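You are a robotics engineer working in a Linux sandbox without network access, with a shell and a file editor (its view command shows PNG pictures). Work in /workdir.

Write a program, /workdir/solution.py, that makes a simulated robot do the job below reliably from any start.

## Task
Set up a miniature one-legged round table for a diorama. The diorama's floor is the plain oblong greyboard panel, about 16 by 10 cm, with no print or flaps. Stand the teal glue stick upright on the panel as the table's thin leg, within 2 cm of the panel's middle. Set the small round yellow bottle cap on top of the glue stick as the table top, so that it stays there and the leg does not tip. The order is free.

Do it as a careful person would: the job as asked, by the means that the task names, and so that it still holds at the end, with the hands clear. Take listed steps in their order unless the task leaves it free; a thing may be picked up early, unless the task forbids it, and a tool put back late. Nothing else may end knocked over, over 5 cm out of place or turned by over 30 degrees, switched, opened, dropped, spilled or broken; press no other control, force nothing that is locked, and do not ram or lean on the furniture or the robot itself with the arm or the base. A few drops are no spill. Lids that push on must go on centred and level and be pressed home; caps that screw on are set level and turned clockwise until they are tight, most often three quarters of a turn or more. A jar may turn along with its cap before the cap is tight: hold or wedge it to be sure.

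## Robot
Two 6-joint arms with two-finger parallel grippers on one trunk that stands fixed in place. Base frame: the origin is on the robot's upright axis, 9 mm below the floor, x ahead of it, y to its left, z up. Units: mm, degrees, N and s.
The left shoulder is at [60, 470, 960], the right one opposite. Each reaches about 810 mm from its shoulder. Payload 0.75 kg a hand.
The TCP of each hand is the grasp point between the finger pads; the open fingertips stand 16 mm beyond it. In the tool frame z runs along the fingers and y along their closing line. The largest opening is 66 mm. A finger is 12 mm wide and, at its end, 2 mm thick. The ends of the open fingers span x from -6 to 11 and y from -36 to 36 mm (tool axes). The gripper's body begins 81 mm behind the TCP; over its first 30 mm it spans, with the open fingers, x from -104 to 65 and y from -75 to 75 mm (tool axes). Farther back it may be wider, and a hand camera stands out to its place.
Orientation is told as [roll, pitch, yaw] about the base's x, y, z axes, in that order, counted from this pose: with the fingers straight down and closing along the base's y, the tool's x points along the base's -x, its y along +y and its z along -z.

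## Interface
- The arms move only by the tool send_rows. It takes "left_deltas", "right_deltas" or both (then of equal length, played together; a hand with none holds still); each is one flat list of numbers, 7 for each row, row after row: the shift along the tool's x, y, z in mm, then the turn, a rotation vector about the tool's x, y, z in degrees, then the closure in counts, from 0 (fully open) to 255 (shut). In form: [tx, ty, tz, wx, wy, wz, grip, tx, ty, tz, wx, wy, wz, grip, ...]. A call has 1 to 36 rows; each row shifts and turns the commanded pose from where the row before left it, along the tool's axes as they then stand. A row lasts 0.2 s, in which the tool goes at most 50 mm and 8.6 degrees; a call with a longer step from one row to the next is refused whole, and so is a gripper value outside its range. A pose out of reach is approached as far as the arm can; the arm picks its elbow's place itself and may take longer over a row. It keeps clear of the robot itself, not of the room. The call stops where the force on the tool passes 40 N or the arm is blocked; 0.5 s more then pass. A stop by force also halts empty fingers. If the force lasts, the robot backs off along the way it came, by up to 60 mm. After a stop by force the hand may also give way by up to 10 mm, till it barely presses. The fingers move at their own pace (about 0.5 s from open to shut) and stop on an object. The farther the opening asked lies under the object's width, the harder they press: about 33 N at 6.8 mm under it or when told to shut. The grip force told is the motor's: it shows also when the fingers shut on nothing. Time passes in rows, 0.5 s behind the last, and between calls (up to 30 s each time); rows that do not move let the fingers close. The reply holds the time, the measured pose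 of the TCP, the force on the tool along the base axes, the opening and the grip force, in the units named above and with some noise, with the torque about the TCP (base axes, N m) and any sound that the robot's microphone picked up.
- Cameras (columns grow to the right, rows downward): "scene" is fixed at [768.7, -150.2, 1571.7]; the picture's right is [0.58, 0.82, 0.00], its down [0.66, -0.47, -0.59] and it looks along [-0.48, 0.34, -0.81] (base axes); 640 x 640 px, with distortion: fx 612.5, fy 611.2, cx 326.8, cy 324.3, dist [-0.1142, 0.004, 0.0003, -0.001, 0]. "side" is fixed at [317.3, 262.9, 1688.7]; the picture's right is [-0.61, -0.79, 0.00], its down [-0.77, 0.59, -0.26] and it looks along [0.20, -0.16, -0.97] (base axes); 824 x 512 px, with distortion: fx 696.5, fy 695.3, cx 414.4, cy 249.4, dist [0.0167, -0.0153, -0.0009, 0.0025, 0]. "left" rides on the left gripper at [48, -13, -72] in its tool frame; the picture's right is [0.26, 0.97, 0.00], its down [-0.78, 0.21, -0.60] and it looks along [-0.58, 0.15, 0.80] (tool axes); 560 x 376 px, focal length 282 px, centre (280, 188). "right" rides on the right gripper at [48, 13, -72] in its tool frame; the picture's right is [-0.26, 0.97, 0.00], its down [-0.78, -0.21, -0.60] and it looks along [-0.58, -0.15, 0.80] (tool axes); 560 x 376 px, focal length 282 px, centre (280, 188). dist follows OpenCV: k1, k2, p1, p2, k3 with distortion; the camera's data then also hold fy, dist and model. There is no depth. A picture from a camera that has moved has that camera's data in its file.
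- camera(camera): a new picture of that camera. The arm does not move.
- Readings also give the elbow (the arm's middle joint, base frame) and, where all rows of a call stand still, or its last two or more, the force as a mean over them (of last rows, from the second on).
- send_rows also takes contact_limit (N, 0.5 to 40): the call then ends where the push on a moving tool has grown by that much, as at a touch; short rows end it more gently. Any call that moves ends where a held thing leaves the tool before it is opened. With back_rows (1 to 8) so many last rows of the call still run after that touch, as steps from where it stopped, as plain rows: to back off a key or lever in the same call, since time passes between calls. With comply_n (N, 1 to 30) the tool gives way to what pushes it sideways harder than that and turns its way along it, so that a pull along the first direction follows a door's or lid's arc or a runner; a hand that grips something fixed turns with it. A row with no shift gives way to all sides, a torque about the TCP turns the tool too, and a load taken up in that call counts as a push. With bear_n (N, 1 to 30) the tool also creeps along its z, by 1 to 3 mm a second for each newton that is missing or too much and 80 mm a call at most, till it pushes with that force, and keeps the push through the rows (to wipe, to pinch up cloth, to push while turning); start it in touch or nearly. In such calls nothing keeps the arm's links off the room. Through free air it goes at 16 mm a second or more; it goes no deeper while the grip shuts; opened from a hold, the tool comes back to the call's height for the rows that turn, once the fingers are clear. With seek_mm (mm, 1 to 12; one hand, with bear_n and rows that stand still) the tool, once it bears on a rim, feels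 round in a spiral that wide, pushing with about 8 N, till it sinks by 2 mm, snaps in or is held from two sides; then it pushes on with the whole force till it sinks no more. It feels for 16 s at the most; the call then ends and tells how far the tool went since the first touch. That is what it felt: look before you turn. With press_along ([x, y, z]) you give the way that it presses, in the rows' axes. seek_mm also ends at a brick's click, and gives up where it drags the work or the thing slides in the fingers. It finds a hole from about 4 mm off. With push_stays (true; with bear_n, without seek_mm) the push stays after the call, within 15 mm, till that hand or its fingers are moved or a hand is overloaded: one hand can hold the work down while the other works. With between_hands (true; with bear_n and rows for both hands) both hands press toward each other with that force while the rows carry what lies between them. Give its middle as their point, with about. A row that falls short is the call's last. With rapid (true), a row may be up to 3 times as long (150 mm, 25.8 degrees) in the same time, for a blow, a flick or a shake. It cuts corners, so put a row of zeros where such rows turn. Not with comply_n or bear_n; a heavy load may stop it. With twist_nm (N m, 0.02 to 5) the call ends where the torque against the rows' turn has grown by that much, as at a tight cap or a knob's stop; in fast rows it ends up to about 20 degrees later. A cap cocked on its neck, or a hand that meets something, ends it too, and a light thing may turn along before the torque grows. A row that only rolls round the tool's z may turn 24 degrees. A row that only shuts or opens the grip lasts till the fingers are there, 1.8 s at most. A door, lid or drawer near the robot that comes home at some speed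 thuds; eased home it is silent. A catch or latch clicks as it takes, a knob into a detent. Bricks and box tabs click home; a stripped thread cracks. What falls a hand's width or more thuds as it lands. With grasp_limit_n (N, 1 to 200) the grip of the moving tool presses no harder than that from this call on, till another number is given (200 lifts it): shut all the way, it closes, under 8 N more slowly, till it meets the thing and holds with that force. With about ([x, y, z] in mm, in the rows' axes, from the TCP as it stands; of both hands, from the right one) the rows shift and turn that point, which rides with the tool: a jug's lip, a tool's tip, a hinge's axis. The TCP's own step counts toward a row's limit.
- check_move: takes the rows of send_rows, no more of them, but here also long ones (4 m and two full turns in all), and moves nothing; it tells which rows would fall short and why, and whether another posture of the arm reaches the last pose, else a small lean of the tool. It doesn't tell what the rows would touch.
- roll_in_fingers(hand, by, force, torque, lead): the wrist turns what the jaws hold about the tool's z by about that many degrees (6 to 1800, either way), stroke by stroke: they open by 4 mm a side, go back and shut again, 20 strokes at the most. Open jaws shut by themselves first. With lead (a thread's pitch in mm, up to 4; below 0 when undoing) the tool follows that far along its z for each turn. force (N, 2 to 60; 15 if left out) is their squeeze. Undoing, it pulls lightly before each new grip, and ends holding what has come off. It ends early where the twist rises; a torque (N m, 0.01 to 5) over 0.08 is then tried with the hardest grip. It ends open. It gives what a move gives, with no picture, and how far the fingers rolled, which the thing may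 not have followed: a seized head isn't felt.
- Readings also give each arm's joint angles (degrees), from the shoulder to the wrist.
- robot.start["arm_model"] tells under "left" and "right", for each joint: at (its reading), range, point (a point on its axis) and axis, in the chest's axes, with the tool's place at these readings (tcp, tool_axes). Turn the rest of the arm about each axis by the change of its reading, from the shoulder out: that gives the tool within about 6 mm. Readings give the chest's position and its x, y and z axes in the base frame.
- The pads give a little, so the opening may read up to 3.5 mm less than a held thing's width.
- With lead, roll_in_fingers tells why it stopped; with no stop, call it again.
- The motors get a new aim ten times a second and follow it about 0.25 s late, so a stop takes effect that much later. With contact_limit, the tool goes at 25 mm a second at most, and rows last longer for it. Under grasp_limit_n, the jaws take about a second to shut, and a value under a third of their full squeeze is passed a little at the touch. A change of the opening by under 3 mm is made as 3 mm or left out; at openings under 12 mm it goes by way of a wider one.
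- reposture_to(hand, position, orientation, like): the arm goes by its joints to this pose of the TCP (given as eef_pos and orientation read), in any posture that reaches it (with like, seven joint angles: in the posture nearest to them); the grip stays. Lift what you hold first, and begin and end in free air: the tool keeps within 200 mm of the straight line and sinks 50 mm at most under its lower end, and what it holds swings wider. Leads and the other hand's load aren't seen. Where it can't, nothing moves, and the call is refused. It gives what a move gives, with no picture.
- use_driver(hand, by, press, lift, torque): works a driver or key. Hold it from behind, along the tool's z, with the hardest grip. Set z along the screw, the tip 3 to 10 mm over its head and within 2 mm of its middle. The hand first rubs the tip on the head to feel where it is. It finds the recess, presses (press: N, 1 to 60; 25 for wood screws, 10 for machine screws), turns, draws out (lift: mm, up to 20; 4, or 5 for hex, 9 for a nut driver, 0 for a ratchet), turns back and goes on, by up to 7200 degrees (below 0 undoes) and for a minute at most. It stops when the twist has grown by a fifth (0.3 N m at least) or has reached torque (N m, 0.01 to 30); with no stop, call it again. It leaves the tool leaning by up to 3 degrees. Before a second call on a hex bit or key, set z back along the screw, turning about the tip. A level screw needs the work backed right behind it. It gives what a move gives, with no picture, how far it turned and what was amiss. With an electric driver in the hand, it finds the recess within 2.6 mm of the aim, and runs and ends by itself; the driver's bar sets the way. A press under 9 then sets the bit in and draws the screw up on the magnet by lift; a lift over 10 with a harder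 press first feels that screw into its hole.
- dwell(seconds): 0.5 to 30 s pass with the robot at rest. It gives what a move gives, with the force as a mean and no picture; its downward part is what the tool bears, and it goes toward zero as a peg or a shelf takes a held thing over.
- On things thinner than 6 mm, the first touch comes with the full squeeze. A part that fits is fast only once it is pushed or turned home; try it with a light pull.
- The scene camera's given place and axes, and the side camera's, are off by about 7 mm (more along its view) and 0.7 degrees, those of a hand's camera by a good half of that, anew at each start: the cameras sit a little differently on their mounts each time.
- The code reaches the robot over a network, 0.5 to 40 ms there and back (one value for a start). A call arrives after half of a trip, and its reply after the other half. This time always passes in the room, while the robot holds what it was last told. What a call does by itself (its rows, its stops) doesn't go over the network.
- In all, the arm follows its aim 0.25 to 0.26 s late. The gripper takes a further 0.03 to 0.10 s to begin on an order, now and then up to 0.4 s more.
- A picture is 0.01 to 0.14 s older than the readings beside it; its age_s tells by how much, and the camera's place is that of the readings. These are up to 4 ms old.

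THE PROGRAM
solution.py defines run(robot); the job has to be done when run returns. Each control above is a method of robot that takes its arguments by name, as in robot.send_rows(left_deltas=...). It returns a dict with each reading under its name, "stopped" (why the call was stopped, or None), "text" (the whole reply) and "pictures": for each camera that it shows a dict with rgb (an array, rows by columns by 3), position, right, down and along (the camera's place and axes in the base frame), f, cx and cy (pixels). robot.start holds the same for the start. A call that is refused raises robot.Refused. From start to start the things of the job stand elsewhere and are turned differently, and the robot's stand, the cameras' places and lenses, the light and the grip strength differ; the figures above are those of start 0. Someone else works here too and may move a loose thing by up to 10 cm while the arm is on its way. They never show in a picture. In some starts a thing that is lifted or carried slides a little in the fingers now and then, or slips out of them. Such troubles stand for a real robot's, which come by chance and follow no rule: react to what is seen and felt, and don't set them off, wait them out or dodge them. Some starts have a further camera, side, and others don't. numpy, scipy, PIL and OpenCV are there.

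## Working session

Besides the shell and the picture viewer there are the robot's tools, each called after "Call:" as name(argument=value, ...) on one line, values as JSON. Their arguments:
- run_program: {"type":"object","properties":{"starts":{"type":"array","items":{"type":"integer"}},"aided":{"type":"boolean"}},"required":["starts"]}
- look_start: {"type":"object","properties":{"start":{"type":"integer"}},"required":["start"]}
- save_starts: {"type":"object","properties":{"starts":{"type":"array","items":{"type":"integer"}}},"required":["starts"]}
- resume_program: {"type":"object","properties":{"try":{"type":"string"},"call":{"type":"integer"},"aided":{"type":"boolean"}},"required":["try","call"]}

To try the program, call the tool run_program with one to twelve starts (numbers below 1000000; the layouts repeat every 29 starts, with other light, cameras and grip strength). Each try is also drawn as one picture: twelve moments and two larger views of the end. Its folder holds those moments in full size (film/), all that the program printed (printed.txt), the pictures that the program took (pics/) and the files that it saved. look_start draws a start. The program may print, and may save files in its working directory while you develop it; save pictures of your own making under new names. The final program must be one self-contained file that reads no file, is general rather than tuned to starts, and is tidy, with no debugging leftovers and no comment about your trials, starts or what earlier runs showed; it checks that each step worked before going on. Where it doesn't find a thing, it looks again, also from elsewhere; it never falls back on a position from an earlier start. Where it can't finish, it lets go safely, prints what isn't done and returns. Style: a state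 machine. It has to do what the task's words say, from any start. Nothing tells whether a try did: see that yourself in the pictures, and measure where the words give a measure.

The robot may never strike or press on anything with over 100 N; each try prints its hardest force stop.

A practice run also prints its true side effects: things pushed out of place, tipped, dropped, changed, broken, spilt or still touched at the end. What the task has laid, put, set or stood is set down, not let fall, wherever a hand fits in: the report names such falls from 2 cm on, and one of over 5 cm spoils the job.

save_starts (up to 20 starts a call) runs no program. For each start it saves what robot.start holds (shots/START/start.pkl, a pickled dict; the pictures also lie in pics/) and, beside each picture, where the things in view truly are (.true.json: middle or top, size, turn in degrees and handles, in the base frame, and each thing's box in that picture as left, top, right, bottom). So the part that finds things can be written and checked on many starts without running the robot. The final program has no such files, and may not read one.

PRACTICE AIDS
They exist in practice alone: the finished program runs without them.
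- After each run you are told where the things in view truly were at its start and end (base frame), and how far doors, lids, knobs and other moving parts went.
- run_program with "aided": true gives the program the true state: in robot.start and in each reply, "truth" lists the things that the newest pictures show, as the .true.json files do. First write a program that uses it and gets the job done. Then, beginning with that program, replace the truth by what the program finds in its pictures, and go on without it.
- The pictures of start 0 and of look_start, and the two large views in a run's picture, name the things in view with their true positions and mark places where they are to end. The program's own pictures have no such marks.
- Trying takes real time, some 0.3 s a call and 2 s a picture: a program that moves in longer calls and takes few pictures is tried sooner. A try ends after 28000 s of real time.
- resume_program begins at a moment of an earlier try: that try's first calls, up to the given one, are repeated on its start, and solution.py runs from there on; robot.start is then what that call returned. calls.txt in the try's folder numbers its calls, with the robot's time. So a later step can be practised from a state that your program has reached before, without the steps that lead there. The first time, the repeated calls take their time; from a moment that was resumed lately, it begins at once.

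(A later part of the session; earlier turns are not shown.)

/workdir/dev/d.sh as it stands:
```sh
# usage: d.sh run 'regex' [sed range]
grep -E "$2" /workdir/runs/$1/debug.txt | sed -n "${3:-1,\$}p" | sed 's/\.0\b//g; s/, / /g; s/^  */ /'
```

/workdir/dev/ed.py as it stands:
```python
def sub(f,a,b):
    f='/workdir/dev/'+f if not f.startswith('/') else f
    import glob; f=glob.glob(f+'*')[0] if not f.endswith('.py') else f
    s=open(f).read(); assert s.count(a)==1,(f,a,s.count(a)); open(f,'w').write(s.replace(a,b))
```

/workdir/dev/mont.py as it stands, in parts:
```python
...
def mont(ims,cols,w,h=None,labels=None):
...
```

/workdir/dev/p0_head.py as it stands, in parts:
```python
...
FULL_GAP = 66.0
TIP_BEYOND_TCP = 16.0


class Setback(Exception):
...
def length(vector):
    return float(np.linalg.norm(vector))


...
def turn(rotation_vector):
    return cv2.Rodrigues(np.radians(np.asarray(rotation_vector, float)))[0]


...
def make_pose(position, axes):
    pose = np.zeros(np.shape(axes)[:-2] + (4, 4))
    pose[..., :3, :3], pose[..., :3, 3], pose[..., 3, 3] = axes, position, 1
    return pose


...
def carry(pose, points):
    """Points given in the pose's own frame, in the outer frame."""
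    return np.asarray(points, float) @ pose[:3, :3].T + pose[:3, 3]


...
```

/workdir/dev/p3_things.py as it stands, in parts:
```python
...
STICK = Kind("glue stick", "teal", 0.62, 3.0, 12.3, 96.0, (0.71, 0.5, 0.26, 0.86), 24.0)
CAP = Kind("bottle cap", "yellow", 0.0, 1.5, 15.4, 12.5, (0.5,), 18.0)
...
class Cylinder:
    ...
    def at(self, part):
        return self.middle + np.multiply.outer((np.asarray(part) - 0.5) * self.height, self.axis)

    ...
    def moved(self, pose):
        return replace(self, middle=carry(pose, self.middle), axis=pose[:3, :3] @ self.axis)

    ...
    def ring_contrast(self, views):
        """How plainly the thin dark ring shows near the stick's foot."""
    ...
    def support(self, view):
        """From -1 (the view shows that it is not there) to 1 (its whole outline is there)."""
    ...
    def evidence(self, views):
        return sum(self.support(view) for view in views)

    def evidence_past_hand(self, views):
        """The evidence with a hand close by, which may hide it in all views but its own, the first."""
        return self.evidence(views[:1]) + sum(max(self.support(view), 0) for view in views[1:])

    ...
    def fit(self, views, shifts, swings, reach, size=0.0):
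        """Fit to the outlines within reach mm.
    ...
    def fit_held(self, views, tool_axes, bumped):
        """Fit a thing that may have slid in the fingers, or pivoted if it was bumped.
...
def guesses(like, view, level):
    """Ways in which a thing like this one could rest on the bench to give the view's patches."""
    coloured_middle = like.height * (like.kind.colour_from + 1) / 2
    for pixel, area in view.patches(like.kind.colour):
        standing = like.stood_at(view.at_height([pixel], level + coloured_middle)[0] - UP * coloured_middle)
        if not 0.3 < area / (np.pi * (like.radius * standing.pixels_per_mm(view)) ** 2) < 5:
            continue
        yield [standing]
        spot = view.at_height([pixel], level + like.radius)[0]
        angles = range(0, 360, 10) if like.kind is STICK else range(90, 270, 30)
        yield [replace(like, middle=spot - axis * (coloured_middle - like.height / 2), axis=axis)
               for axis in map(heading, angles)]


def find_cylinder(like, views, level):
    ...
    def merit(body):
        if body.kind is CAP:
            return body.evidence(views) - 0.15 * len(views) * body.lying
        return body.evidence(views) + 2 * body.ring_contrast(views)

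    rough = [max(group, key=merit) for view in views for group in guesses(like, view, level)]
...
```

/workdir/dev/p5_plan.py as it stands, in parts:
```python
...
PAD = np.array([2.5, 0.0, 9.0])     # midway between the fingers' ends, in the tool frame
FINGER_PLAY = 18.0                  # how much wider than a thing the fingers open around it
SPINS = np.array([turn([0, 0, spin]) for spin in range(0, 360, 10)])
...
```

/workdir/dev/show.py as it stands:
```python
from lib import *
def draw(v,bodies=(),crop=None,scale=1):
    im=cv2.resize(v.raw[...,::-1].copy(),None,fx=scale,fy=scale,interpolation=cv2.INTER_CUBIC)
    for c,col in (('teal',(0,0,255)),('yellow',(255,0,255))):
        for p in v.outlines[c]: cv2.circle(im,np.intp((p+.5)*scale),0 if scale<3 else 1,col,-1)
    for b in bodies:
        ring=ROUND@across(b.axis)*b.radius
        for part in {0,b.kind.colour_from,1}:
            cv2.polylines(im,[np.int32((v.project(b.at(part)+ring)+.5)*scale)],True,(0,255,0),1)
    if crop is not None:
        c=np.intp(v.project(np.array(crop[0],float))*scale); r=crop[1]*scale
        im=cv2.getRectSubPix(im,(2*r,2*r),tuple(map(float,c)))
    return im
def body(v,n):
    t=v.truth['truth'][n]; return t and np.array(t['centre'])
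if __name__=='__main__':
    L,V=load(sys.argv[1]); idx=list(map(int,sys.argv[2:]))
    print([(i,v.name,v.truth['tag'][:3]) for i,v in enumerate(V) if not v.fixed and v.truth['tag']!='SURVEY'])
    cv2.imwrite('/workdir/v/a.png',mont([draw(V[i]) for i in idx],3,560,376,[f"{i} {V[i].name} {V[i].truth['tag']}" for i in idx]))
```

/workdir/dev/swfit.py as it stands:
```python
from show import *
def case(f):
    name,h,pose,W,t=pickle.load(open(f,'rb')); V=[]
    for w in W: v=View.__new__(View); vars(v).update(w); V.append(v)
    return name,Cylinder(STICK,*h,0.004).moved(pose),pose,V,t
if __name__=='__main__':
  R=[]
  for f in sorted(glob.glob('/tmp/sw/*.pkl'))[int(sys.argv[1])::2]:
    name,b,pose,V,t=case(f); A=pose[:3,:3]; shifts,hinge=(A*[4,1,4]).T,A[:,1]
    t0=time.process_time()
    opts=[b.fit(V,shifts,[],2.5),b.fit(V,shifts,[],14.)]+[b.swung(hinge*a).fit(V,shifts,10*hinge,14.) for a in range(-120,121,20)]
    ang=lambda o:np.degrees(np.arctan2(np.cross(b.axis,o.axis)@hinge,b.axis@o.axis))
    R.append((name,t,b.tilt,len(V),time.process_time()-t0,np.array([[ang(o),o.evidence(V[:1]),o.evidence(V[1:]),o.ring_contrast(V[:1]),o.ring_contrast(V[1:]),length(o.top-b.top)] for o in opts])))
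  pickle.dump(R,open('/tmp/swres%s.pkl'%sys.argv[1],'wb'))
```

```bash
cd /workdir/dev && cat > swshow.py <<'E'
from swfit import *
ims=[];lab=[]
for n in sys.argv[1:]:
    name,b,pose,V,t=case(f'/tmp/sw/{n}.pkl'); o=b.fit_held(V,pose[:3,:3],False) if 'tool_axes' in b.fit_held.__code__.co_varnames[:4] else b.fit_held(V,pose,False)
    for v in (V+V[-1:]*3)[:4]:
        r=150 if v is V[0] else 60
        ims.append(cv2.resize(draw(v,[o],crop=(o.at(.7),r),scale=2 if v is V[0] else 4),(320,320),interpolation=cv2.INTER_AREA)); lab.append(n[4:]+' '+v.name)
cv2.imwrite('/workdir/v/a.png',mont(ims,4,320,320,lab))
E
python swshow.py 020_start74_74 023_start150_23 033_start602103_150 025_start5802_9; sh d.sh 020_start74 'plan|held|in hand' | cut -c1-150 | head -30
```

```text
 plan glue stick 2.5 left -45 0.6 to [575.1 -6.3 848.2] [0 0 1] True
 in hand [-9.6 -0.3 22.1] [510.9 198 847] tilt 0 d 25.7 h 100.5 sup [0.7] ERR [-0.1 -3 4] true tilt 0 [27 26 101]
 held [-16.6 -0.2 29.8] [40.2 -0 -40.8] tilt 0.6 [0.5 0.5 0.5 -0.1] gap 25.3 [575 -3.6 861.1] tilt 0.6 d 25.7 h 100.5 sup [] ERR [-1 -1.6 5.1] true ti
 held [-16.9 -0.1 29.7] [40.2 -0 -40.8] tilt 0.4 [0.5 0.5 0.7 -0.3] gap 25.3 [574 -7.8 872.3] tilt 0.4 d 25.7 h 100.5 sup [] ERR [-1 -0.8 4.3] true ti
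 held [-1.6 0.6 41.8] [19.2 -0 -54] tilt 24.2 [0.8] gap 25.3 [592 -16 853] tilt 24.2 d 25.7 h 100.5 sup [] ERR [16 -12 6] true tilt 1 [27 26 101]
 held [-1.5 0.6 42.3] [19.2 -0 -54] tilt 0.7 [0.8 0.3 -0.1 -0.4] gap 25.1 [479.4 56.2 869.9] tilt 0.7 d 25.7 h 100.5 sup [] ERR [17.4 -8.8 -3.1] true 
 held [-1.6 0.5 42] [19.2 -0 -54] tilt 0.4 [0.8] gap 25.1 [479 59 852.9] tilt 0.4 d 25.7 h 100.5 sup [] ERR [18 -9 -3.1] true tilt 25 [27 26 101]
 plan glue stick 9.9 left 112.5 1.1 to [480 180 808.2] [-0.5 -0.9 0] False
 in hand [22.3 -0.4 -5.2] [496.9 61 810.8] tilt 90 d 25.8 h 100.6 sup [0] ERR [-3.1 -1 4.8] true tilt 89 [27 26 101]
 plan glue stick 9.8 left 105 1.8 to [480 180 808.2] [-0.9 -0.5 0] False
 in hand [21.2 -0 0.1] [509 96.9 809.3] tilt 90 d 25.7 h 101 sup [0.3] ERR [-2 -2.1 3.3] true tilt 90 [27 26 101]
 held [28 -0.5 -5.5] [-55.4 -0.2 14.5] tilt 89.5 [0 -0.4 0 -0.4] gap 25.1 [486 184.4 838.3] tilt 89.5 d 25.7 h 101 sup [] ERR [9 3.4 7.3] true tilt 90
 held [28.7 -1.5 -11.1] [-54 -0.2 19.3] tilt 95 [0.1] gap 25.1 [481.5 181 822.5] tilt 95 d 25.7 h 101 sup [] ERR [10.5 5 13.5] true tilt 90 [27 26 101
 held [33.6 -2.6 -16.2] [-54 -0.2 19.3] tilt 90 [0.1 0.1 0 -0.2] gap 25.1 [484.8 184.6 839.2] tilt 90 d 25.7 h 101 sup [] ERR [15.8 9.6 16.2] true til
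 held [22.1 0.1 -1.3] [-54 -0.2 19.3] tilt 90.2 [0.2] gap 25.1 [469.7 169.9 810.4] tilt 90.2 d 25.7 h 101 sup [] ERR [3.7 -1.1 4.4] true tilt 90 [27 2
 held [21.1 -0 -1.5] [-52.9 -0.2 22.1] tilt 93.3 [0.1 0.4 0 0.1] gap 25.1 [480.1 182.2 833.9] tilt 93.3 d 25.7 h 101 sup [] ERR [2.1 -1.8 4.9] true ti
 held [19.5 0.6 2.7] [-54.6 -0.2 17.4] tilt 85 [0.2] gap 25.1 [478.4 179.5 812.7] tilt 85 d 25.7 h 101 sup [] ERR [0.4 -3.5 1.7] true tilt 87 [27 26 1
 held [19.6 0.4 1.1] [-53.6 -0.2 20.2] tilt 93 [0.3 0.5 0 0.2] gap 25.1 [480.7 179.7 836.9] tilt 93 d 25.7 h 101 sup [] ERR [0.7 -3.3 2.9] true tilt 9
 held [22.5 0 -2] [-53.6 -0.2 20.2] tilt 90.3 [0.2] gap 25.1 [484.4 181.7 819.5] tilt 90.3 d 25.7 h 101 sup [] ERR [3.4 -1.3 5.5] true tilt 89 [27 26 
 plan glue stick 3.2 left -60 1 to [575.1 -6.3 848.5] [0 0 1] True
 in hand [-16.6 0.2 19.1] [477.4 177.7 808.7] tilt 90 d 25.7 h 101.1 sup [0.7] ERR [0.4 -2.3 2.7] true tilt 90 [27 26 101]
 held [-39.7 0.2 33] [49.8 0.2 -28.3] tilt 0.8 [0.4 0.6 0.8 0.4] gap 25.1 [577.3 -3.1 848.9] tilt 0.8 d 25.7 h 101.1 sup [] ERR [0.3 -0.1 3.9] true ti
 held [-39.8 0.2 33.6] [49.8 0.2 -28.3] tilt 0.5 [0.3 0.6 0.7 0.4] gap 25.1 [573.3 -4.2 871.5] tilt 0.5 d 25.7 h 101.1 sup [] ERR [0.3 -0.2 3.5] true 
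 held [-39.3 0.2 33.8] [49.8 0.2 -28.3] tilt 0.6 [0.3] gap 25.1 [576.3 -5.7 859.9] tilt 0.6 d 25.7 h 101.1 sup [] ERR [0.3 -0.7 3.9] true tilt 1 [27 2
 plan bottle cap 5.3 right 45 2.5 to [573.4 -8.5 904.4] [0 0 1] True
 in hand [6.6 -0.2 12.4] [566.4 -178.7 801.9] tilt 0 d 30.2 h 12.6 sup [0.7] ERR [-1.6 -0.7 2.9] true tilt 0 [32 32 13]
 held [6.4 -0.7 13.1] [-40.1 0.2 -40.9] tilt 1.3 [0.7 0.7 0.1 0.6] gap 30.6 [577 -10.2 932.8] tilt 1.3 d 30.2 h 12.6 sup [] ERR [-1 -2.2 1.8] true til
 held [6.6 -0.6 13] [-39.8 0.2 -41.2] tilt 0 [0.6 0.7 0.1 0.6] gap 30.6 [573 -9 912.9] tilt 0 d 30.2 h 12.6 sup [] ERR [-1 -2 1.9] true tilt 1 [32 32 
 held [6.6 -0.2 12.7] [-40.2 0.2 -40.8] tilt 1.6 [0.8] gap 30.6 [571.7 -10.1 895.9] tilt 1.6 d 30.2 h 12.6 sup [] ERR [-1.3 -2.1 2.9] true tilt 2 [32 
```

View /workdir/v/a.png

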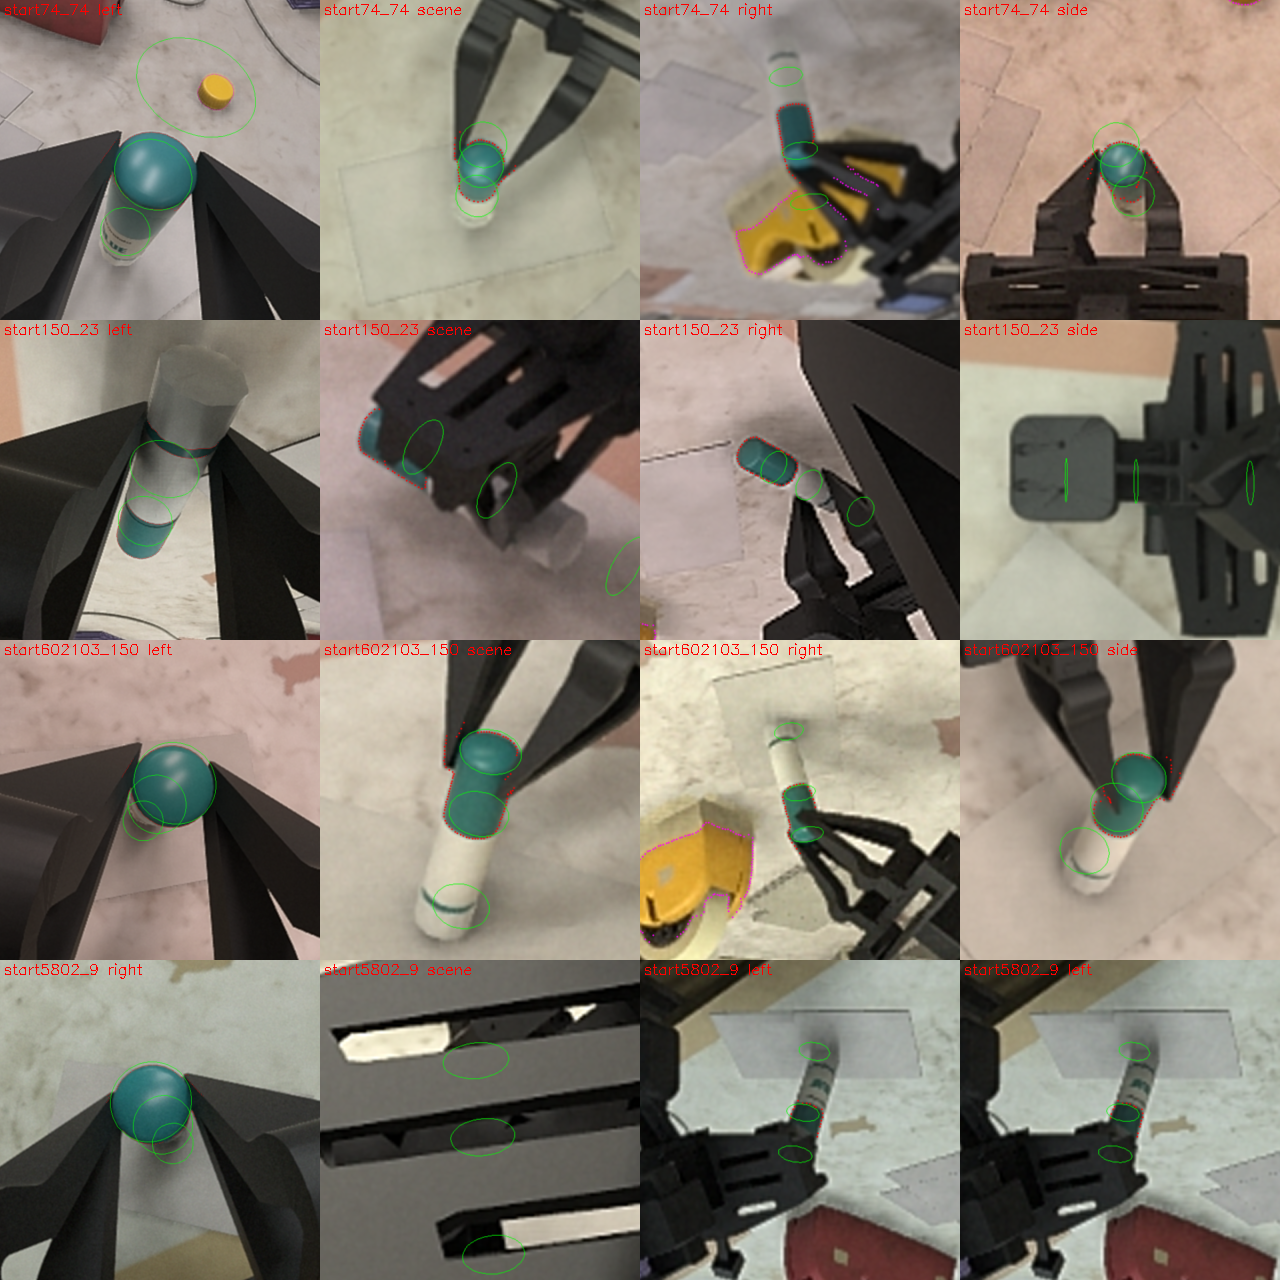

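```bash
cd /workdir/dev && grep -n "PAD\b" p*.py | grep -v "^pan\|^pl\|^pi\|^pm\|^pr\|^pv" | head -20; sed -n '212,232p' p3_things.py; sed -n '238,250p' p1_arm.py; sed -n '160,175p;272,330p;368,390p' p6_job.py; sed -n '152,168p' p5_plan.py; grep -n "def shifted" -A8 p0_head.py; grep -n "def vacant" -A4 p4_panel.py; grep -n "class Clutter" -A34 p4_panel.py
```

```text
p5_plan.py:3:PAD = np.array([2.5, 0.0, 9.0])     # midway between the fingers' ends, in the tool frame
p5_plan.py:10:    fingers = [(PAD[0] + x * (6 + 14 * up), y * (gap / 2 + outer * (3 + 39 * up)), TIP_BEYOND_TCP - 97 * up)
p5_plan.py:29:    position = thing.at(part) - axes @ PAD
p5_plan.py:30:    tips = (position[..., 2] + axes[..., 2, :] @ [PAD[0], 0, TIP_BEYOND_TCP]
p6_job.py:175:        corners = np.array([[PAD[0] + side, 0, TIP_BEYOND_TCP] for side in (-6, 6)])
        """Fit a thing that may sit at any height and tilt."""
        return self.fit(views, 10 * np.eye(3), 25 * np.eye(3)[:2], 10.0)

    def fit_held(self, views, tool_axes, bumped):
        """Fit a thing that may have slid in the fingers, or pivoted if it was bumped.

        The view of the holding hand comes first and counts most.
        """
        shifts, hinge = (tool_axes * [4, 1, 4]).T, tool_axes[:, 1]
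        swings = (tool_axes * [0.2, 1.3, 0.2]).T if self.kind is CAP else []
        options = [(self.fit(views, shifts, swings, 2.5), 0.0), (self.fit(views, shifts, swings, 14.0), 0.08)]
        if bumped:
            options += [(self.swung(hinge * angle).fit(views, shifts, 5 * hinge, 12.0), 0.22)
                        for angle in (-18, 18)]
        merits = [body.evidence(views[:1]) + body.evidence(views[1:]) / 4 - doubt for body, doubt in options]
        dbg('   refit', np.array(merits) * 10)  #DBG
        return options[np.argmax(merits)][0]


def guesses(like, view, level):
    """Ways in which a thing like this one could rest on the bench to give the view's patches."""

    def lower(self, point, height):
        """Sink a point of the tool by the shoulder alone, to this height or until it is held up."""
        step, stalled = 1.5, -3.0       # the shoulder's friction takes up the first millimetres
        now = carry(self.pose, point)[2]
        while now > height + step / 2 and stalled < 4.0:
            self.nudge(SHOULDER * step / -self.levers(point)[2, 1], SHOULDER)
            before, now = now, carry(self.pose, point)[2]
            stalled = 0.0 if before - now > 0.7 * step else stalled + step - (before - now)
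            dbg('   lower', now - height, stalled)  #DBG

    def aim_gap(self, gap):
        """Let the fingers go to this opening along with the next move."""

    def check_grip(self):
        if not self.holding():
            raise Setback("the %s is not in the fingers" % self.errand.thing.kind.name)

    def measure_held(self, views, bumped=False):
        """See how the thing sits in the fingers; gives how far it has slid there."""
        self.check_grip()
        before, pose = self.held, self.errand.arm.pose
        self.held = before.moved(pose).fit_held(views, pose[:3, :3], bumped).moved(inverse(pose))
        dbg('   held', self.held.middle, self.held.axis * 57.3, 'tilt', self.held.moved(pose).tilt, np.array([self.held.moved(pose).support(v) for v in views]), 'gap', self.errand.arm.gap, versus(self.held.moved(pose)))  #DBG
        return length(self.held.middle - before.middle)

    def purchase(self):
        """How far the fingertips reach down past the held thing's top."""
        corners = np.array([[PAD[0] + side, 0, TIP_BEYOND_TCP] for side in (-6, 6)])
    def carry_over(self):
        arm, planner = self.errand.arm, self.planner(self.held.kind)
        self.carries += 1
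        if self.carries > self.MOST_CARRIES:
            return State.GIVE_UP
        cost, goal = planner.place_pose(arm, self.held, self.errand.goal)
        if cost == np.inf:
            return self.put_aside()
        goal = shifted(goal, UP * self.CARRY_GAP)
        if self.errand.final and self.held.kind is CAP:     # keep aside, or the cap hides the stick
            picture_down = (goal @ arm.mount)[:3, 1] * [1, 1, 0]
            goal = shifted(goal, 38 * picture_down * length(picture_down) ** 2)
        arm.move(*planner.route(arm, shifted(goal, UP * 10), self.held), goal, step=15)
        return State.ALIGN

    def align(self):
        views, goal = self.look_all(), self.errand.goal
        slid = self.measure_held(views)
        if self.errand.final and self.held.kind is STICK:
            stick = self.held.moved(self.errand.arm.pose)
            self.panel = find_panel(views, self.bench.height, [stick], self.panel, -0.05) or self.panel
            goal = self.stick_goal()
        elif self.errand.final:
            stick = self.things[STICK].fit_resting(views)
            if stick.evidence_past_hand(views) < 0.6:
                stick = find_cylinder(stick, views, stick.lowest)
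            if not stick or stick.lying or self.panel.off_middle(stick) > self.LEG_LEEWAY + 4:
                return self.put_aside()
            self.things[STICK] = stick
            self.sidelong = [view for view in views if view.name == self.errand.arm.side]
            dbg('  stick', versus(stick, views))  #DBG
            goal = self.cap_goal()
        moved = length(goal.middle - self.errand.goal.middle)
        self.errand = replace(self.errand, goal=goal)
        if max(moved, slid) > 10:
            return State.CARRY
        return State.SEAT_CAP if self.errand.final and self.held.kind is CAP else State.SET_DOWN

    def put_aside(self):
        """Change the errand: the held thing goes to the nearest free place on the bench."""
        goal = self.planner(self.held.kind).parking_place(self.errand.arm, self.held)
        if goal is None:
            return State.GIVE_UP
        self.errand = replace(self.errand, goal=goal, final=False)
        return State.CARRY

    def set_down(self):
        arm = self.errand.arm
        arm.move(shifted(self.place_pose(), UP * 9), step=6)
        if self.measure_held(self.look(arm.side)) > 6:
            return State.CARRY
        pose = self.place_pose()
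        arm.move(shifted(pose, UP * 2.5), step=3)
        arm.lower(self.held.middle, self.errand.goal.middle[2] - 4)
        dbg('   set', (arm.pose - pose)[:3, 3])  #DBG
        return State.RELEASE

    def seat_cap(self):
        arm, pose = self.errand.arm, self.place_pose()
            return State.CARRY
        self.held = None
        if self.errand:
            self.failures.append(self.errand)
        for arm in self.arms.values():
            arm.set_gap(FULL_GAP)
            arm.rise_afresh(max(self.bench.height + 170 - arm.pose[2, 3], 5))
        return State.SURVEY

    def give_up(self):
        with contextlib.suppress(*self.troubles):
            if self.holding():
                arm, planner = self.errand.arm, self.planner(self.held.kind)
                place = planner.parking_place(arm, self.held)
                pose = planner.place_pose(arm, self.held, place)[1] if place else self.pick_pose()
                arm.move(*planner.route(arm, shifted(pose, UP * 20), self.held), pose, step=8)
        for arm in self.arms.values():
            with contextlib.suppress(*self.troubles):
                arm.set_gap(FULL_GAP)
                arm.rise_afresh(max(self.bench.height + 200 - arm.pose[2, 3], 5))
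        print("Not done: %s." % self.left_to_do)
        return State.END

        return Errand(arm, thing, part, axes[grip], targets[target], target == 0, costs.min())

    def place_pose(self, arm, held, goal):
        """The cost of the best tool pose that brings a held thing to its goal, and that pose."""
        axes = hand_turns(goal.axis, held.axis)
        poses = make_pose(goal.middle - axes @ held.middle, axes)
        costs = self.costs(arm, poses) + np.abs(arm.joints_for(poses) - arm.joints)[:, 5] / 300
        return costs.min(), poses[costs.argmin()]

    def parking_place(self, arm, held):
        """The handiest place on the bench for a held thing, or None."""
        thing = held.moved(arm.pose)
        options = [(self.place_pose(arm, held, place)[0] + length(place.middle - thing.middle) / 100, place)
                   for place in self.resting_places(thing)]
        return min([(np.inf, None), *options], key=itemgetter(0))[1]

    def route(self, arm, goal, held=None):
82:def shifted(pose, shift):
83-    return make_pose(pose[..., :3, 3] + shift, pose[..., :3, :3])
84-
85-
86-def hand_axes(yaw, lean):
87-    """Tool axes with the fingers leaning from straight down toward the heading yaw."""
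88-    return turn([0, 0, yaw]) @ turn([0, -lean, 0]) @ FINGERS_DOWN
89-
90-
166:    def vacant(self):
167-        return cv2.erode(self.bare, disc(5)) & self.off_panel
168-
169-    def relief(self, bystanders):
170-        """The heights in the base frame, with these things on the bench."""
115:class Clutter:
116-    """How high things may stand on the bench: the space that no view sees through."""
117-
118-    CELL = 6.0
119-    LOW, HIGH = np.array([150.0, -800.0]), np.array([950.0, 800.0])
120-    TALL = 240.0
121-
122-    def __init__(self, views, level, panel):
123-        self.level = level
124-        self.grid = level_grid(self.LOW, self.HIGH, self.CELL, level)
125-        masks = [self.bare_mask(view) for view in views]
126-
127-        def seen_through(height):
128-            return sum(sample(mask, view.project(self.grid + UP * height))
129-                       for view, mask in zip(views, masks))
130-        self.bare = np.uint8(seen_through(0) > 0)
131-        self.off_panel = ~panel.covers(self.grid, 22)
132-        self.off_bench = self.before_front_edge()
133-        votes = np.cumsum([seen_through(height) for height in np.arange(10, self.TALL, 10)], axis=0)
134-        heights = 10.0 * (votes < 3).sum(axis=0)
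135-        heights[panel.covers(self.grid, 6) | self.off_bench] = 0
136-        heights = cv2.morphologyEx(heights, cv2.MORPH_OPEN, disc(1))
137-        self.heights = np.select([heights < 50, heights > 150], [0, self.TALL], heights)
138-
139-    @staticmethod
140-    def bare_mask(view):
141-        """The pixels that show a wide, pale, unbroken surface."""
142-        shade = np.log(view.soft + 0.05)
143-        tinted = np.ptp(shade - np.median(shade[view.pale > 0], axis=0), axis=2) > 0.22
144-        stepped = cv2.morphologyEx(shade.mean(axis=2), cv2.MORPH_GRADIENT, disc(2)) > 0.13
145-        bare = cv2.morphologyEx(np.uint8(~tinted & ~stepped & (view.grey() > 0.5)), cv2.MORPH_OPEN, disc(8))
146-        _, labels, stats, _ = cv2.connectedComponentsWithStats(bare)
147-        areas = np.r_[0, stats[1:, cv2.CC_STAT_AREA]]
148-        return np.uint8(areas[labels] > 0.2 * areas.max())
149-
```

```bash
cd /workdir/dev && python - <<'E'
from ed import sub
sub('p5_plan.py','PAD = np.array([2.5, 0.0, 9.0])     # midway between the fingers\' ends, in the tool frame\nFINGER_PLAY = 18.0                  # how','FINGER_PLAY = 18.0      # how')
sub('p0_head.py','TIP_BEYOND_TCP = 16.0\n','TIP_BEYOND_TCP = 16.0\nPAD = np.array([2.5, 0.0, 9.0])     # midway between the fingers\' ends, in the tool frame\n')
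sub('p3_things.py','''    def fit_held(self, views, tool_axes, bumped):
        """Fit a thing that may have slid in the fingers, or pivoted if it was bumped.

        The view of the holding hand comes first and counts most.
        """
        shifts, hinge = (tool_axes * [4, 1, 4]).T, tool_axes[:, 1]
        swings = (tool_axes * [0.2, 1.3, 0.2]).T if self.kind is CAP else []
''','''    def other_holds(self, tool):
        """The stick pinched at every place along it and swivelled to every slant."""
        axes = [turn(tool[:3, 1] * angle) @ self.axis for angle in range(-130, 131, 10)]
        return [replace(self, middle=carry(tool, PAD) + axis * along, axis=axis)
                for axis in axes for along in np.linspace(-0.5, 0.5, 13) * self.height]

    def fit_held(self, views, tool, bumped):
        """Fit a thing that may have slid or swivelled in the fingers.

        The view of the holding hand comes first and counts most.  The more a hold
        differs from the present one, the more plainly it has to show.
        """
        def merit(body):
            ring = body.ring_contrast(views) if body.kind is STICK else 0.0
            return body.evidence(views[:1]) + body.evidence(views[1:]) / 4 + ring

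        shifts, hinge = (tool[:3, :3] * [4, 1, 4]).T, tool[:3, 1]
        swings = (tool[:3, :3] * [0.2, 1.3, 0.2]).T if self.kind is CAP else []
''')
sub('p3_things.py','''        merits = [body.evidence(views[:1]) + body.evidence(views[1:]) / 4 - doubt for body, doubt in options]
''','''        if self.kind is STICK:
            options += [(replace(self, middle=self.at(part)).fit(views, shifts, [], 10.0), 0.25)
                        for part in (0.27, 0.73)]
        if self.kind is STICK and len(views) > 1:       # a single view does not tell its slant
            likely = sorted(self.other_holds(tool), key=merit)[-6:]
            options += [(body.fit(views, shifts, 10 * hinge, 10.0), 0.5) for body in likely]
        merits = [merit(body) - doubt for body, doubt in options]
''')
sub('p6_job.py','fit_held(views, pose[:3, :3], bumped)','fit_held(views, pose, bumped)')
E
cat > swtest.py <<'E'
from swfit import *
rng=np.random.default_rng(int(sys.argv[1])); R=[]
for f in sorted(glob.glob('/tmp/sw/*.pkl'))[int(sys.argv[1])::2]:
    name,b,pose,V,t=case(f); hinge=pose[:3,1]; shifts=(pose[:3,:3]*[4,1,4]).T
    ang=lambda a,o:np.degrees(np.arctan2(np.cross(a.axis,o.axis)@hinge,a.axis@o.axis))
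    old=max([(b.fit(V,shifts,[],2.5),0),(b.fit(V,shifts,[],14.),.08)],key=lambda o:o[0].evidence(V[:1])+o[0].evidence(V[1:])/4-o[1])[0]
    t0=time.process_time(); o=b.fit_held(V,pose,False); dt=time.process_time()-t0
    if length(o.foot-old.foot)>2: print('CHANGED',name,t,len(V),'swivel %.0f foot %.1f'%(ang(b,o),length(o.foot-old.foot)),np.array([old.support(v) for v in V]),np.array([o.support(v) for v in V]),flush=True)
    if len(V)>1:
        for k in range(2):
            a=rng.choice([-1,1])*rng.uniform(12,100) if k else rng.choice([-1,1])*rng.uniform(12,30); p=carry(pose,PAD); T=turn(hinge*a)
            pr=replace(b,middle=b.middle+b.axis*rng.uniform(0,15)).moved(make_pose(p-T@p,T)); r=pr.fit_held(V,pose,False)
            R.append((ang(o,r),length(r.foot-o.foot),dt))
            if abs(ang(o,r))>7: print('  miss',name,len(V),'by %.0f -> %.0f foot %.0f tilt %.0f'%(a,ang(o,r),length(r.foot-o.foot),o.tilt),np.array([o.support(v) for v in V]),'%.2f'%o.ring_contrast(V),np.array([r.support(v) for v in V]),'%.2f'%r.ring_contrast(V),flush=True)
R=np.abs(R); print(len(R),np.percentile(R,[50,75,90,95],axis=0).T)
E
(python swtest.py 0 > /tmp/t0.log 2>&1 & python swtest.py 1 > /tmp/t1.log 2>&1; wait); sort /tmp/t0.log /tmp/t1.log
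```

```text
  miss 020_start69_25 4 by 13 -> 13 foot 21 tilt 1 [0.7 0.2 0.7 0.5] 0.16 [0.6 0.2 0.5 0.3] 0.00
  miss 020_start69_25 4 by 17 -> 17 foot 26 tilt 1 [0.7 0.2 0.7 0.5] 0.16 [0.6 0.2 0.5 0.4] 0.00
  miss 020_start74_15 4 by 23 -> 23 foot 38 tilt 1 [ 0.5  0.5  0.5 -0.1] 0.10 [ 0.7  0.3 -0.1 -0.1] 0.00
  miss 020_start74_24 4 by 27 -> 27 foot 44 tilt 25 [ 0.7  0.5  0.6 -0.4] 0.00 [ 0.8  0.3 -0.1 -0.4] 0.00
  miss 020_start74_43 4 by 22 -> 22 foot 31 tilt 90 [ 0.5 -0.   0.   0. ] 0.00 [ 0.1 -0.   0.   0. ] 0.16
  miss 020_start74_48 4 by -14 -> -14 foot 24 tilt 85 [0.5 0.2 0.  0.3] 0.16 [ 0.4  0.3  0.  -0. ] 0.00
  miss 020_start74_74 4 by 15 -> 15 foot 24 tilt 0 [0.3 0.6 0.8 0.4] 0.13 [0.2 0.4 0.3 0.4] 0.00
  miss 020_start76_11 4 by 28 -> 28 foot 40 tilt 0 [0.5 0.6 0.5 0.5] 0.25 [0.6 0.5 0.2 0.4] 0.20
  miss 020_start78_20 4 by 13 -> 13 foot 21 tilt 98 [ 0.6  0.3  0.2 -0.2] 0.06 [ 0.4  0.5  0.1 -0.1] 0.00
  miss 020_start78_29 4 by 19 -> 19 foot 31 tilt 94 [ 0.6  0.5  0.2 -0.3] 0.08 [ 0.4  0.5  0.  -0.4] 0.00
  miss 020_start79_11 4 by 18 -> 18 foot 26 tilt 1 [ 0.4  0.5 -0.1 -0.1] 0.28 [ 0.5  0.3 -0.   0. ] 0.00
  miss 020_start79_11 4 by 42 -> 42 foot 58 tilt 1 [ 0.4  0.5 -0.1 -0.1] 0.28 [ 0.4  0.1 -0.1  0. ] 0.00
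  miss 020_start79_16 4 by -16 -> -16 foot 24 tilt 5 [ 0.4  0.5 -0.1  0.1] 0.35 [ 0.4  0.2 -0.2  0.2] 0.02
  miss 021_start95_11 4 by 16 -> -8 foot 11 tilt 90 [0.7 0.8 0.7 0.4] 0.58 [0.6 0.8 0.6 0.5] 0.57
  miss 021_start95_27 4 by 21 -> 21 foot 29 tilt 1 [ 0.7  0.3 -0.9  0.7] 0.31 [ 0.6  0.3 -0.9  0.4] 0.01
  miss 022_start112_19 4 by 14 -> 14 foot 18 tilt 91 [0.7 0.9 0.  0.7] 0.41 [0.6 0.4 0.  0.5] 0.42
  miss 022_start124_35 4 by 21 -> 21 foot 30 tilt 1 [0.6 0.7 0.  0.4] 0.30 [0.5 0.3 0.  0.3] 0.00
  miss 022_start136_23 4 by -17 -> -17 foot 25 tilt 90 [ 0.6 -0.9  0.4  0.2] 0.47 [ 0.8 -0.8  0.5  0.2] 0.38
  miss 022_start136_23 4 by 58 -> -11 foot 15 tilt 90 [ 0.6 -0.9  0.4  0.2] 0.47 [ 0.7 -0.8  0.5  0.3] 0.47
  miss 024_start147_11 4 by 20 -> 20 foot 30 tilt 1 [0.6 0.7 0.5 0.7] 0.22 [0.7 0.5 0.5 0.5] 0.04
  miss 024_start163_11 4 by -24 -> 9 foot 14 tilt 0 [ 0.3 -0.1  0.7 -0.1] 0.31 [ 0.7 -0.2  0.6 -0.1] 0.01
  miss 024_start163_11 4 by 93 -> 9 foot 14 tilt 0 [ 0.3 -0.1  0.7 -0.1] 0.31 [ 0.7 -0.2  0.6 -0.1] 0.01
  miss 024_start163_15 4 by -30 -> 9 foot 14 tilt 0 [ 0.3 -0.2  0.7 -0. ] 0.37 [ 0.7 -0.2  0.5 -0. ] 0.02
  miss 024_start163_15 4 by 19 -> 19 foot 29 tilt 0 [ 0.3 -0.2  0.7 -0. ] 0.37 [ 0.7 -0.2  0.2 -0. ] 0.00
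  miss 025_start11602_11 4 by 46 -> 46 foot 69 tilt 1 [ 0.5 -0.1  0.4  0.4] 0.07 [ 0.4  0.   0.4 -0.1] 0.00
  miss 025_start2902_11 4 by 20 -> 20 foot 30 tilt 1 [ 0.4 -0.4  0.5  0.4] 0.08 [ 0.3 -0.5  0.5  0.4] 0.06
  miss 025_start2918_11 4 by -61 -> 15 foot 23 tilt 0 [0.5 0.6 0.6 0.6] 0.20 [0.8 0.6 0.3 0.3] 0.11
  miss 025_start2918_11 4 by 19 -> 19 foot 28 tilt 0 [0.5 0.6 0.6 0.6] 0.20 [0.7 0.6 0.2 0.2] 0.10
  miss 025_start2918_15 4 by -19 -> 11 foot 16 tilt 0 [0.5 0.7 0.7 0.6] 0.24 [0.7 0.7 0.4 0.4] 0.14
  miss 025_start2918_15 4 by -23 -> 13 foot 19 tilt 0 [0.5 0.7 0.7 0.6] 0.24 [0.7 0.7 0.4 0.3] 0.14
  miss 025_start5802_12 3 by -19 -> 9 foot 14 tilt 0 [ 0.5 -0.7  0.1] 0.01 [ 0.7 -0.7  0.2] 0.09
  miss 025_start5802_12 3 by 65 -> 9 foot 14 tilt 0 [ 0.5 -0.7  0.1] 0.01 [ 0.7 -0.7  0.2] 0.09
  miss 025_start5802_9 3 by -23 -> 10 foot 16 tilt 1 [ 0.5 -0.7 -0.1] 0.00 [ 0.7 -0.7  0.2] 0.09
  miss 025_start5802_9 3 by 81 -> 10 foot 16 tilt 1 [ 0.5 -0.7 -0.1] 0.00 [ 0.7 -0.7  0.2] 0.09
  miss 025_start8703_11 4 by -12 -> -12 foot 17 tilt 0 [0.5 0.4 0.5 0.5] 0.25 [0.5 0.4 0.4 0.3] 0.00
  miss 028_start1183_20 4 by 15 -> 15 foot 25 tilt 2 [0.6 0.1 0.3 0.4] 0.19 [ 0.6 -0.3  0.1  0.3] 0.00
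  miss 029_start2003_11 4 by 14 -> 14 foot 22 tilt 1 [0.5 0.4 0.4 0.6] 0.17 [0.6 0.3 0.4 0.4] 0.15
  miss 029_start2003_11 4 by 18 -> 18 foot 27 tilt 1 [0.5 0.4 0.4 0.6] 0.17 [0.5 0.3 0.4 0.4] 0.10
  miss 029_start2004_15 4 by 29 -> 29 foot 43 tilt 1 [0.3 0.1 0.6 0.5] 0.29 [ 0.4 -0.2  0.1  0.2] 0.00
  miss 032_start423273_11 4 by -14 -> -14 foot 20 tilt 1 [0.6 0.1 0.5 0.5] 0.06 [0.6 0.1 0.3 0.3] 0.00
  miss 032_start423273_11 4 by -28 -> -28 foot 39 tilt 1 [0.6 0.1 0.5 0.5] 0.06 [0.6 0.2 0.2 0.3] 0.01
  miss 033_start602103_109 4 by -89 -> -159 foot 153 tilt 69 [1.  0.6 0.6 0.7] 1.06 [0.6 0.  0.2 0.4] 0.01
 [ 1.4  3.  24.6 28.6]
 [ 1.6  6.2 22.7 30.4]
 [ 1.9  2.2  2.4  2.6]]
 [ 2.   2.5  2.9  3. ]]
114 [[ 1.2  4.  14.3 21.1]
98 [[ 1.1  2.4 15.6 19. ]
CHANGED 020_start74_74 1 4 swivel 0 foot 32.0 [-0.3  0.2 -0.   0.2] [0.3 0.6 0.8 0.4]
CHANGED 020_start74_78 1 1 swivel 0 foot 33.6 [-0.5] [0.3]
CHANGED 023_start150_23 None 4 swivel 0 foot 24.3 [-0.3  0.  -0.2 -0.7] [ 0.5  0.4  1.  -1. ]
CHANGED 023_start150_27 None 1 swivel 0 foot 27.8 [-0.2] [0.5]
CHANGED 033_start602103_109 None 4 swivel 70 foot 96.0 [0.4 0.3 0.1 0.2] [1.  0.6 0.6 0.7]
CHANGED 033_start602103_116 None 4 swivel 69 foot 94.8 [0.4 0.3 0.  0.2] [1.  0.6 0.7 0.7]
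CHANGED 033_start602103_150 None 4 swivel 9 foot 14.5 [0.5 0.4 0.5 0.4] [0.7 0.8 0.6 0.5]
CHANGED 033_start602103_155 None 4 swivel 8 foot 11.6 [0.5 0.6 0.4 0.3] [0.6 0.8 0.6 0.5]
```

```bash
cd /workdir/dev && python - <<'E'
from ed import sub
sub('p3_things.py','''            ring = body.ring_contrast(views) if body.kind is STICK else 0.0
            return body.evidence(views[:1]) + body.evidence(views[1:]) / 4 + ring
''','''            if body.kind is CAP:
                return body.evidence(views[:1]) + body.evidence(views[1:]) / 4
            return body.evidence_with_ring(views)
''')
sub('p3_things.py','''        The view of the holding hand comes first and counts most.  The more a hold
        differs from the present one, the more plainly it has to show.
''','''        The view of the holding hand comes first.  The more a hold differs from the
        present one, the more plainly it has to show.
''')
sub('p3_things.py','''        return body.evidence(views) + 2 * body.ring_contrast(views)
''','''        return body.evidence_with_ring(views)
''')
sub('p3_things.py','''    def evidence_past_hand(self, views):''','''    def evidence_with_ring(self, views):
        """The evidence for a stick, whose ring tells best which way it points."""
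        return self.evidence(views) + 2 * self.ring_contrast(views)

    def evidence_past_hand(self, views):''')
sub('p3_things.py','''            options += [(body.fit(views, shifts, 10 * hinge, 10.0), 0.5) for body in likely]
''','''            options += [(body.fit(views, shifts, play, 10.0), 0.5)
                        for body in likely for play in ([], 10 * hinge)]
''')
sub('p3_things.py','range(-130, 131, 10)','range(0, 360, 10)')
E
(python swtest.py 0 > /tmp/t0.log 2>&1 & python swtest.py 1 > /tmp/t1.log 2>&1; wait); sort /tmp/t0.log /tmp/t1.log
```

```text
Still running in the background as job /tmp/bash_jobs.1000/be5790360f9e (pid 13284).
```

```bash
cat /tmp/bash_jobs.1000/be5790360f9e/stdout /tmp/bash_jobs.1000/be5790360f9e/stderr
```

```text
  miss 020_start74_43 4 by 22 -> 22 foot 31 tilt 90 [ 0.5 -0.   0.   0. ] 0.00 [ 0.1 -0.   0.   0. ] 0.16
  miss 020_start74_48 4 by -14 -> -14 foot 24 tilt 85 [0.5 0.2 0.  0.3] 0.16 [ 0.4  0.3  0.  -0. ] 0.00
  miss 020_start74_48 4 by -30 -> 20 foot 30 tilt 85 [0.5 0.2 0.  0.3] 0.16 [0.3 0.  0.  0.1] 0.32
  miss 020_start74_53 4 by -17 -> 13 foot 21 tilt 85 [ 0.5  0.4  0.  -0. ] 0.00 [0.3 0.1 0.  0.3] 0.32
  miss 020_start74_53 4 by 98 -> 18 foot 30 tilt 85 [ 0.5  0.4  0.  -0. ] 0.00 [0.3 0.1 0.  0.3] 0.33
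  miss 020_start78_16 4 by -72 -> -12 foot 20 tilt 91 [ 0.6  0.6  0.3 -0.3] 0.09 [ 0.5  0.4  0.1 -0.2] 0.44
  miss 020_start78_16 4 by 30 -> -10 foot 16 tilt 91 [ 0.6  0.6  0.3 -0.3] 0.09 [ 0.5  0.4  0.1 -0.2] 0.43
  miss 020_start78_20 4 by 13 -> 13 foot 21 tilt 98 [ 0.6  0.3  0.2 -0.2] 0.06 [ 0.4  0.5  0.1 -0.1] 0.00
  miss 025_start2902_11 4 by 20 -> 20 foot 30 tilt 1 [ 0.4 -0.4  0.5  0.4] 0.08 [ 0.3 -0.5  0.5  0.4] 0.06
  miss 025_start5802_9 3 by 81 -> 180 foot 152 tilt 170 [ 0.4 -0.2  0.2] 0.00 [ 0.7 -0.7  0.2] 0.09
  miss 029_start2003_11 4 by 14 -> 14 foot 22 tilt 1 [0.5 0.4 0.4 0.6] 0.17 [0.6 0.3 0.4 0.4] 0.15
  miss 029_start2003_11 4 by 18 -> 18 foot 27 tilt 1 [0.5 0.4 0.4 0.6] 0.17 [0.5 0.3 0.4 0.4] 0.10
 [ 1.3  3.4  7.7 22.2]
 [ 3.1  3.5  4.   4.1]]
 [1.1 2.3 3.  8.1]
 [2.8 3.2 3.4 3.5]]
114 [[ 0.9  2.4  5.4 13.5]
98 [[0.9 1.6 2.6 4.8]
CHANGED 020_start74_74 1 4 swivel 0 foot 32.0 [-0.3  0.2 -0.   0.2] [0.3 0.6 0.8 0.4]
CHANGED 020_start74_78 1 1 swivel 0 foot 33.6 [-0.5] [0.3]
CHANGED 022_start136_23 None 4 swivel -11 foot 14.9 [ 0.6 -0.9  0.4  0.2] [ 0.7 -0.8  0.5  0.3]
CHANGED 023_start150_23 None 4 swivel 0 foot 24.3 [-0.3  0.  -0.2 -0.7] [ 0.5  0.4  1.  -1. ]
CHANGED 023_start150_27 None 1 swivel 0 foot 27.8 [-0.2] [0.5]
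CHANGED 025_start5802_12 None 3 swivel -20 foot 29.1 [ 0.5 -0.7  0.1] [ 0.4 -0.8 -0. ]
CHANGED 025_start5802_9 None 3 swivel -170 foot 150.1 [ 0.5 -0.7 -0.1] [ 0.4 -0.2  0.2]
CHANGED 033_start602103_109 None 4 swivel 70 foot 96.0 [0.4 0.3 0.1 0.2] [1.  0.6 0.6 0.7]
CHANGED 033_start602103_116 None 4 swivel 69 foot 94.8 [0.4 0.3 0.  0.2] [1.  0.6 0.7 0.7]
CHANGED 033_start602103_150 None 4 swivel 9 foot 14.5 [0.5 0.4 0.5 0.4] [0.7 0.8 0.6 0.5]
CHANGED 033_start602103_155 None 4 swivel 8 foot 11.6 [0.5 0.6 0.4 0.3] [0.6 0.8 0.6 0.5]
```

```bash
cd /workdir/dev && python - <<'E'
from ed import sub
sub('p3_things.py','''/ 4
            return body.evidence_with_ring(views)
''','''/ 4
            return body.evidence_past_hand(views) + 2 * body.ring_contrast(views)
''')
sub('p3_things.py','''        return body.evidence_with_ring(views)
''','''        return body.evidence(views) + 2 * body.ring_contrast(views)
''')
sub('p3_things.py','''    def evidence_with_ring(self, views):
        """The evidence for a stick, whose ring tells best which way it points."""
        return self.evidence(views) + 2 * self.ring_contrast(views)

''','')
sub('p3_things.py','self.axis for angle in range(0, 360, 10)','self.axis for angle in range(-130, 131, 10)')
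sub('p3_things.py','"""The stick pinched at every place along it and swivelled to every slant."""','"""The stick pinched at any place along it and swivelled by any angle that it can be."""')
E
(timeout 570 python swtest.py 0 > /tmp/t0.log 2>&1 & timeout 570 python swtest.py 1 > /tmp/t1.log 2>&1; wait); sort /tmp/t0.log /tmp/t1.log
```

```text
  miss 020_start74_43 4 by 22 -> 22 foot 29 tilt 90 [ 0.5 -0.   0.   0. ] 0.00 [ 0.3 -0.3  0.  -0.4] 0.20
  miss 020_start74_48 4 by -14 -> -14 foot 6 tilt 85 [0.5 0.2 0.  0.3] 0.16 [-0.  -0.4  0.   0.2] 0.41
  miss 020_start74_53 4 by -17 -> 13 foot 21 tilt 85 [ 0.5  0.4  0.  -0. ] 0.00 [0.3 0.1 0.  0.3] 0.32
  miss 020_start74_53 4 by 98 -> 18 foot 30 tilt 85 [ 0.5  0.4  0.  -0. ] 0.00 [0.3 0.1 0.  0.3] 0.33
  miss 020_start78_16 4 by -72 -> -12 foot 20 tilt 91 [ 0.6  0.6  0.3 -0.3] 0.09 [ 0.5  0.4  0.1 -0.2] 0.44
  miss 020_start78_16 4 by 30 -> -10 foot 16 tilt 91 [ 0.6  0.6  0.3 -0.3] 0.09 [ 0.5  0.4  0.1 -0.2] 0.43
  miss 020_start78_20 4 by 13 -> -7 foot 11 tilt 88 [ 0.5  0.4  0.1 -0.1] 0.39 [ 0.5  0.4 -0.1 -0.2] 0.35
  miss 020_start78_20 4 by 52 -> 11 foot 19 tilt 88 [ 0.5  0.4  0.1 -0.1] 0.39 [ 0.6  0.4  0.2 -0.2] 0.07
  miss 020_start79_11 4 by 42 -> 172 foot 144 tilt 1 [ 0.4  0.5 -0.1 -0.1] 0.28 [ 0.3  0.2 -0.2 -0.6] 0.32
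  miss 022_start136_23 4 by -17 -> -17 foot 25 tilt 90 [ 0.6 -0.9  0.4  0.2] 0.47 [ 0.8 -0.8  0.5  0.2] 0.38
  miss 022_start136_23 4 by 58 -> -11 foot 14 tilt 90 [ 0.6 -0.9  0.4  0.2] 0.47 [ 0.7 -0.8  0.5  0.3] 0.48
  miss 025_start2902_11 4 by 20 -> 20 foot 30 tilt 1 [ 0.4 -0.4  0.5  0.4] 0.08 [ 0.3 -0.5  0.5  0.4] 0.06
  miss 029_start2003_11 4 by 14 -> 14 foot 22 tilt 1 [0.5 0.4 0.4 0.6] 0.17 [0.6 0.3 0.4 0.4] 0.15
  miss 029_start2003_11 4 by 18 -> 18 foot 27 tilt 1 [0.5 0.4 0.4 0.6] 0.17 [0.5 0.3 0.4 0.4] 0.10
  miss 033_start602103_109 4 by -89 -> 179 foot 160 tilt 69 [1.  0.6 0.6 0.7] 1.06 [0.6 0.5 0.4 0.7] 0.00
 [ 1.2  2.5  4.6 10.1]
 [ 1.3  3.3  7.4 19.6]
 [ 2.6  3.   3.3  3.5]]
 [ 2.8  3.2  3.9  4.2]]
114 [[ 0.8  2.1  5.9 13.5]
98 [[ 1.   1.8  4.1  7.1]
CHANGED 020_start74_74 1 4 swivel 0 foot 32.0 [-0.3  0.2 -0.   0.2] [0.3 0.6 0.8 0.4]
CHANGED 020_start74_78 1 1 swivel 0 foot 33.6 [-0.5] [0.3]
CHANGED 020_start78_20 98 4 swivel -10 foot 16.2 [ 0.6  0.3  0.2 -0.2] [ 0.5  0.4  0.1 -0.1]
CHANGED 023_start150_23 None 4 swivel 0 foot 24.3 [-0.3  0.  -0.2 -0.7] [ 0.5  0.4  1.  -1. ]
CHANGED 023_start150_27 None 1 swivel 0 foot 27.8 [-0.2] [0.5]
CHANGED 025_start5802_12 None 3 swivel -20 foot 27.8 [ 0.5 -0.7  0.1] [ 0.4 -0.9 -0.1]
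CHANGED 025_start5802_9 None 3 swivel 10 foot 16.1 [ 0.5 -0.7 -0.1] [ 0.7 -0.7  0.2]
CHANGED 033_start602103_109 None 4 swivel 70 foot 96.0 [0.4 0.3 0.1 0.2] [1.  0.6 0.6 0.7]
CHANGED 033_start602103_116 None 4 swivel 69 foot 94.8 [0.4 0.3 0.  0.2] [1.  0.6 0.7 0.7]
CHANGED 033_start602103_150 None 4 swivel 9 foot 14.5 [0.5 0.4 0.5 0.4] [0.7 0.8 0.6 0.5]
CHANGED 033_start602103_155 None 4 swivel 8 foot 11.6 [0.5 0.6 0.4 0.3] [0.6 0.8 0.6 0.5]
```

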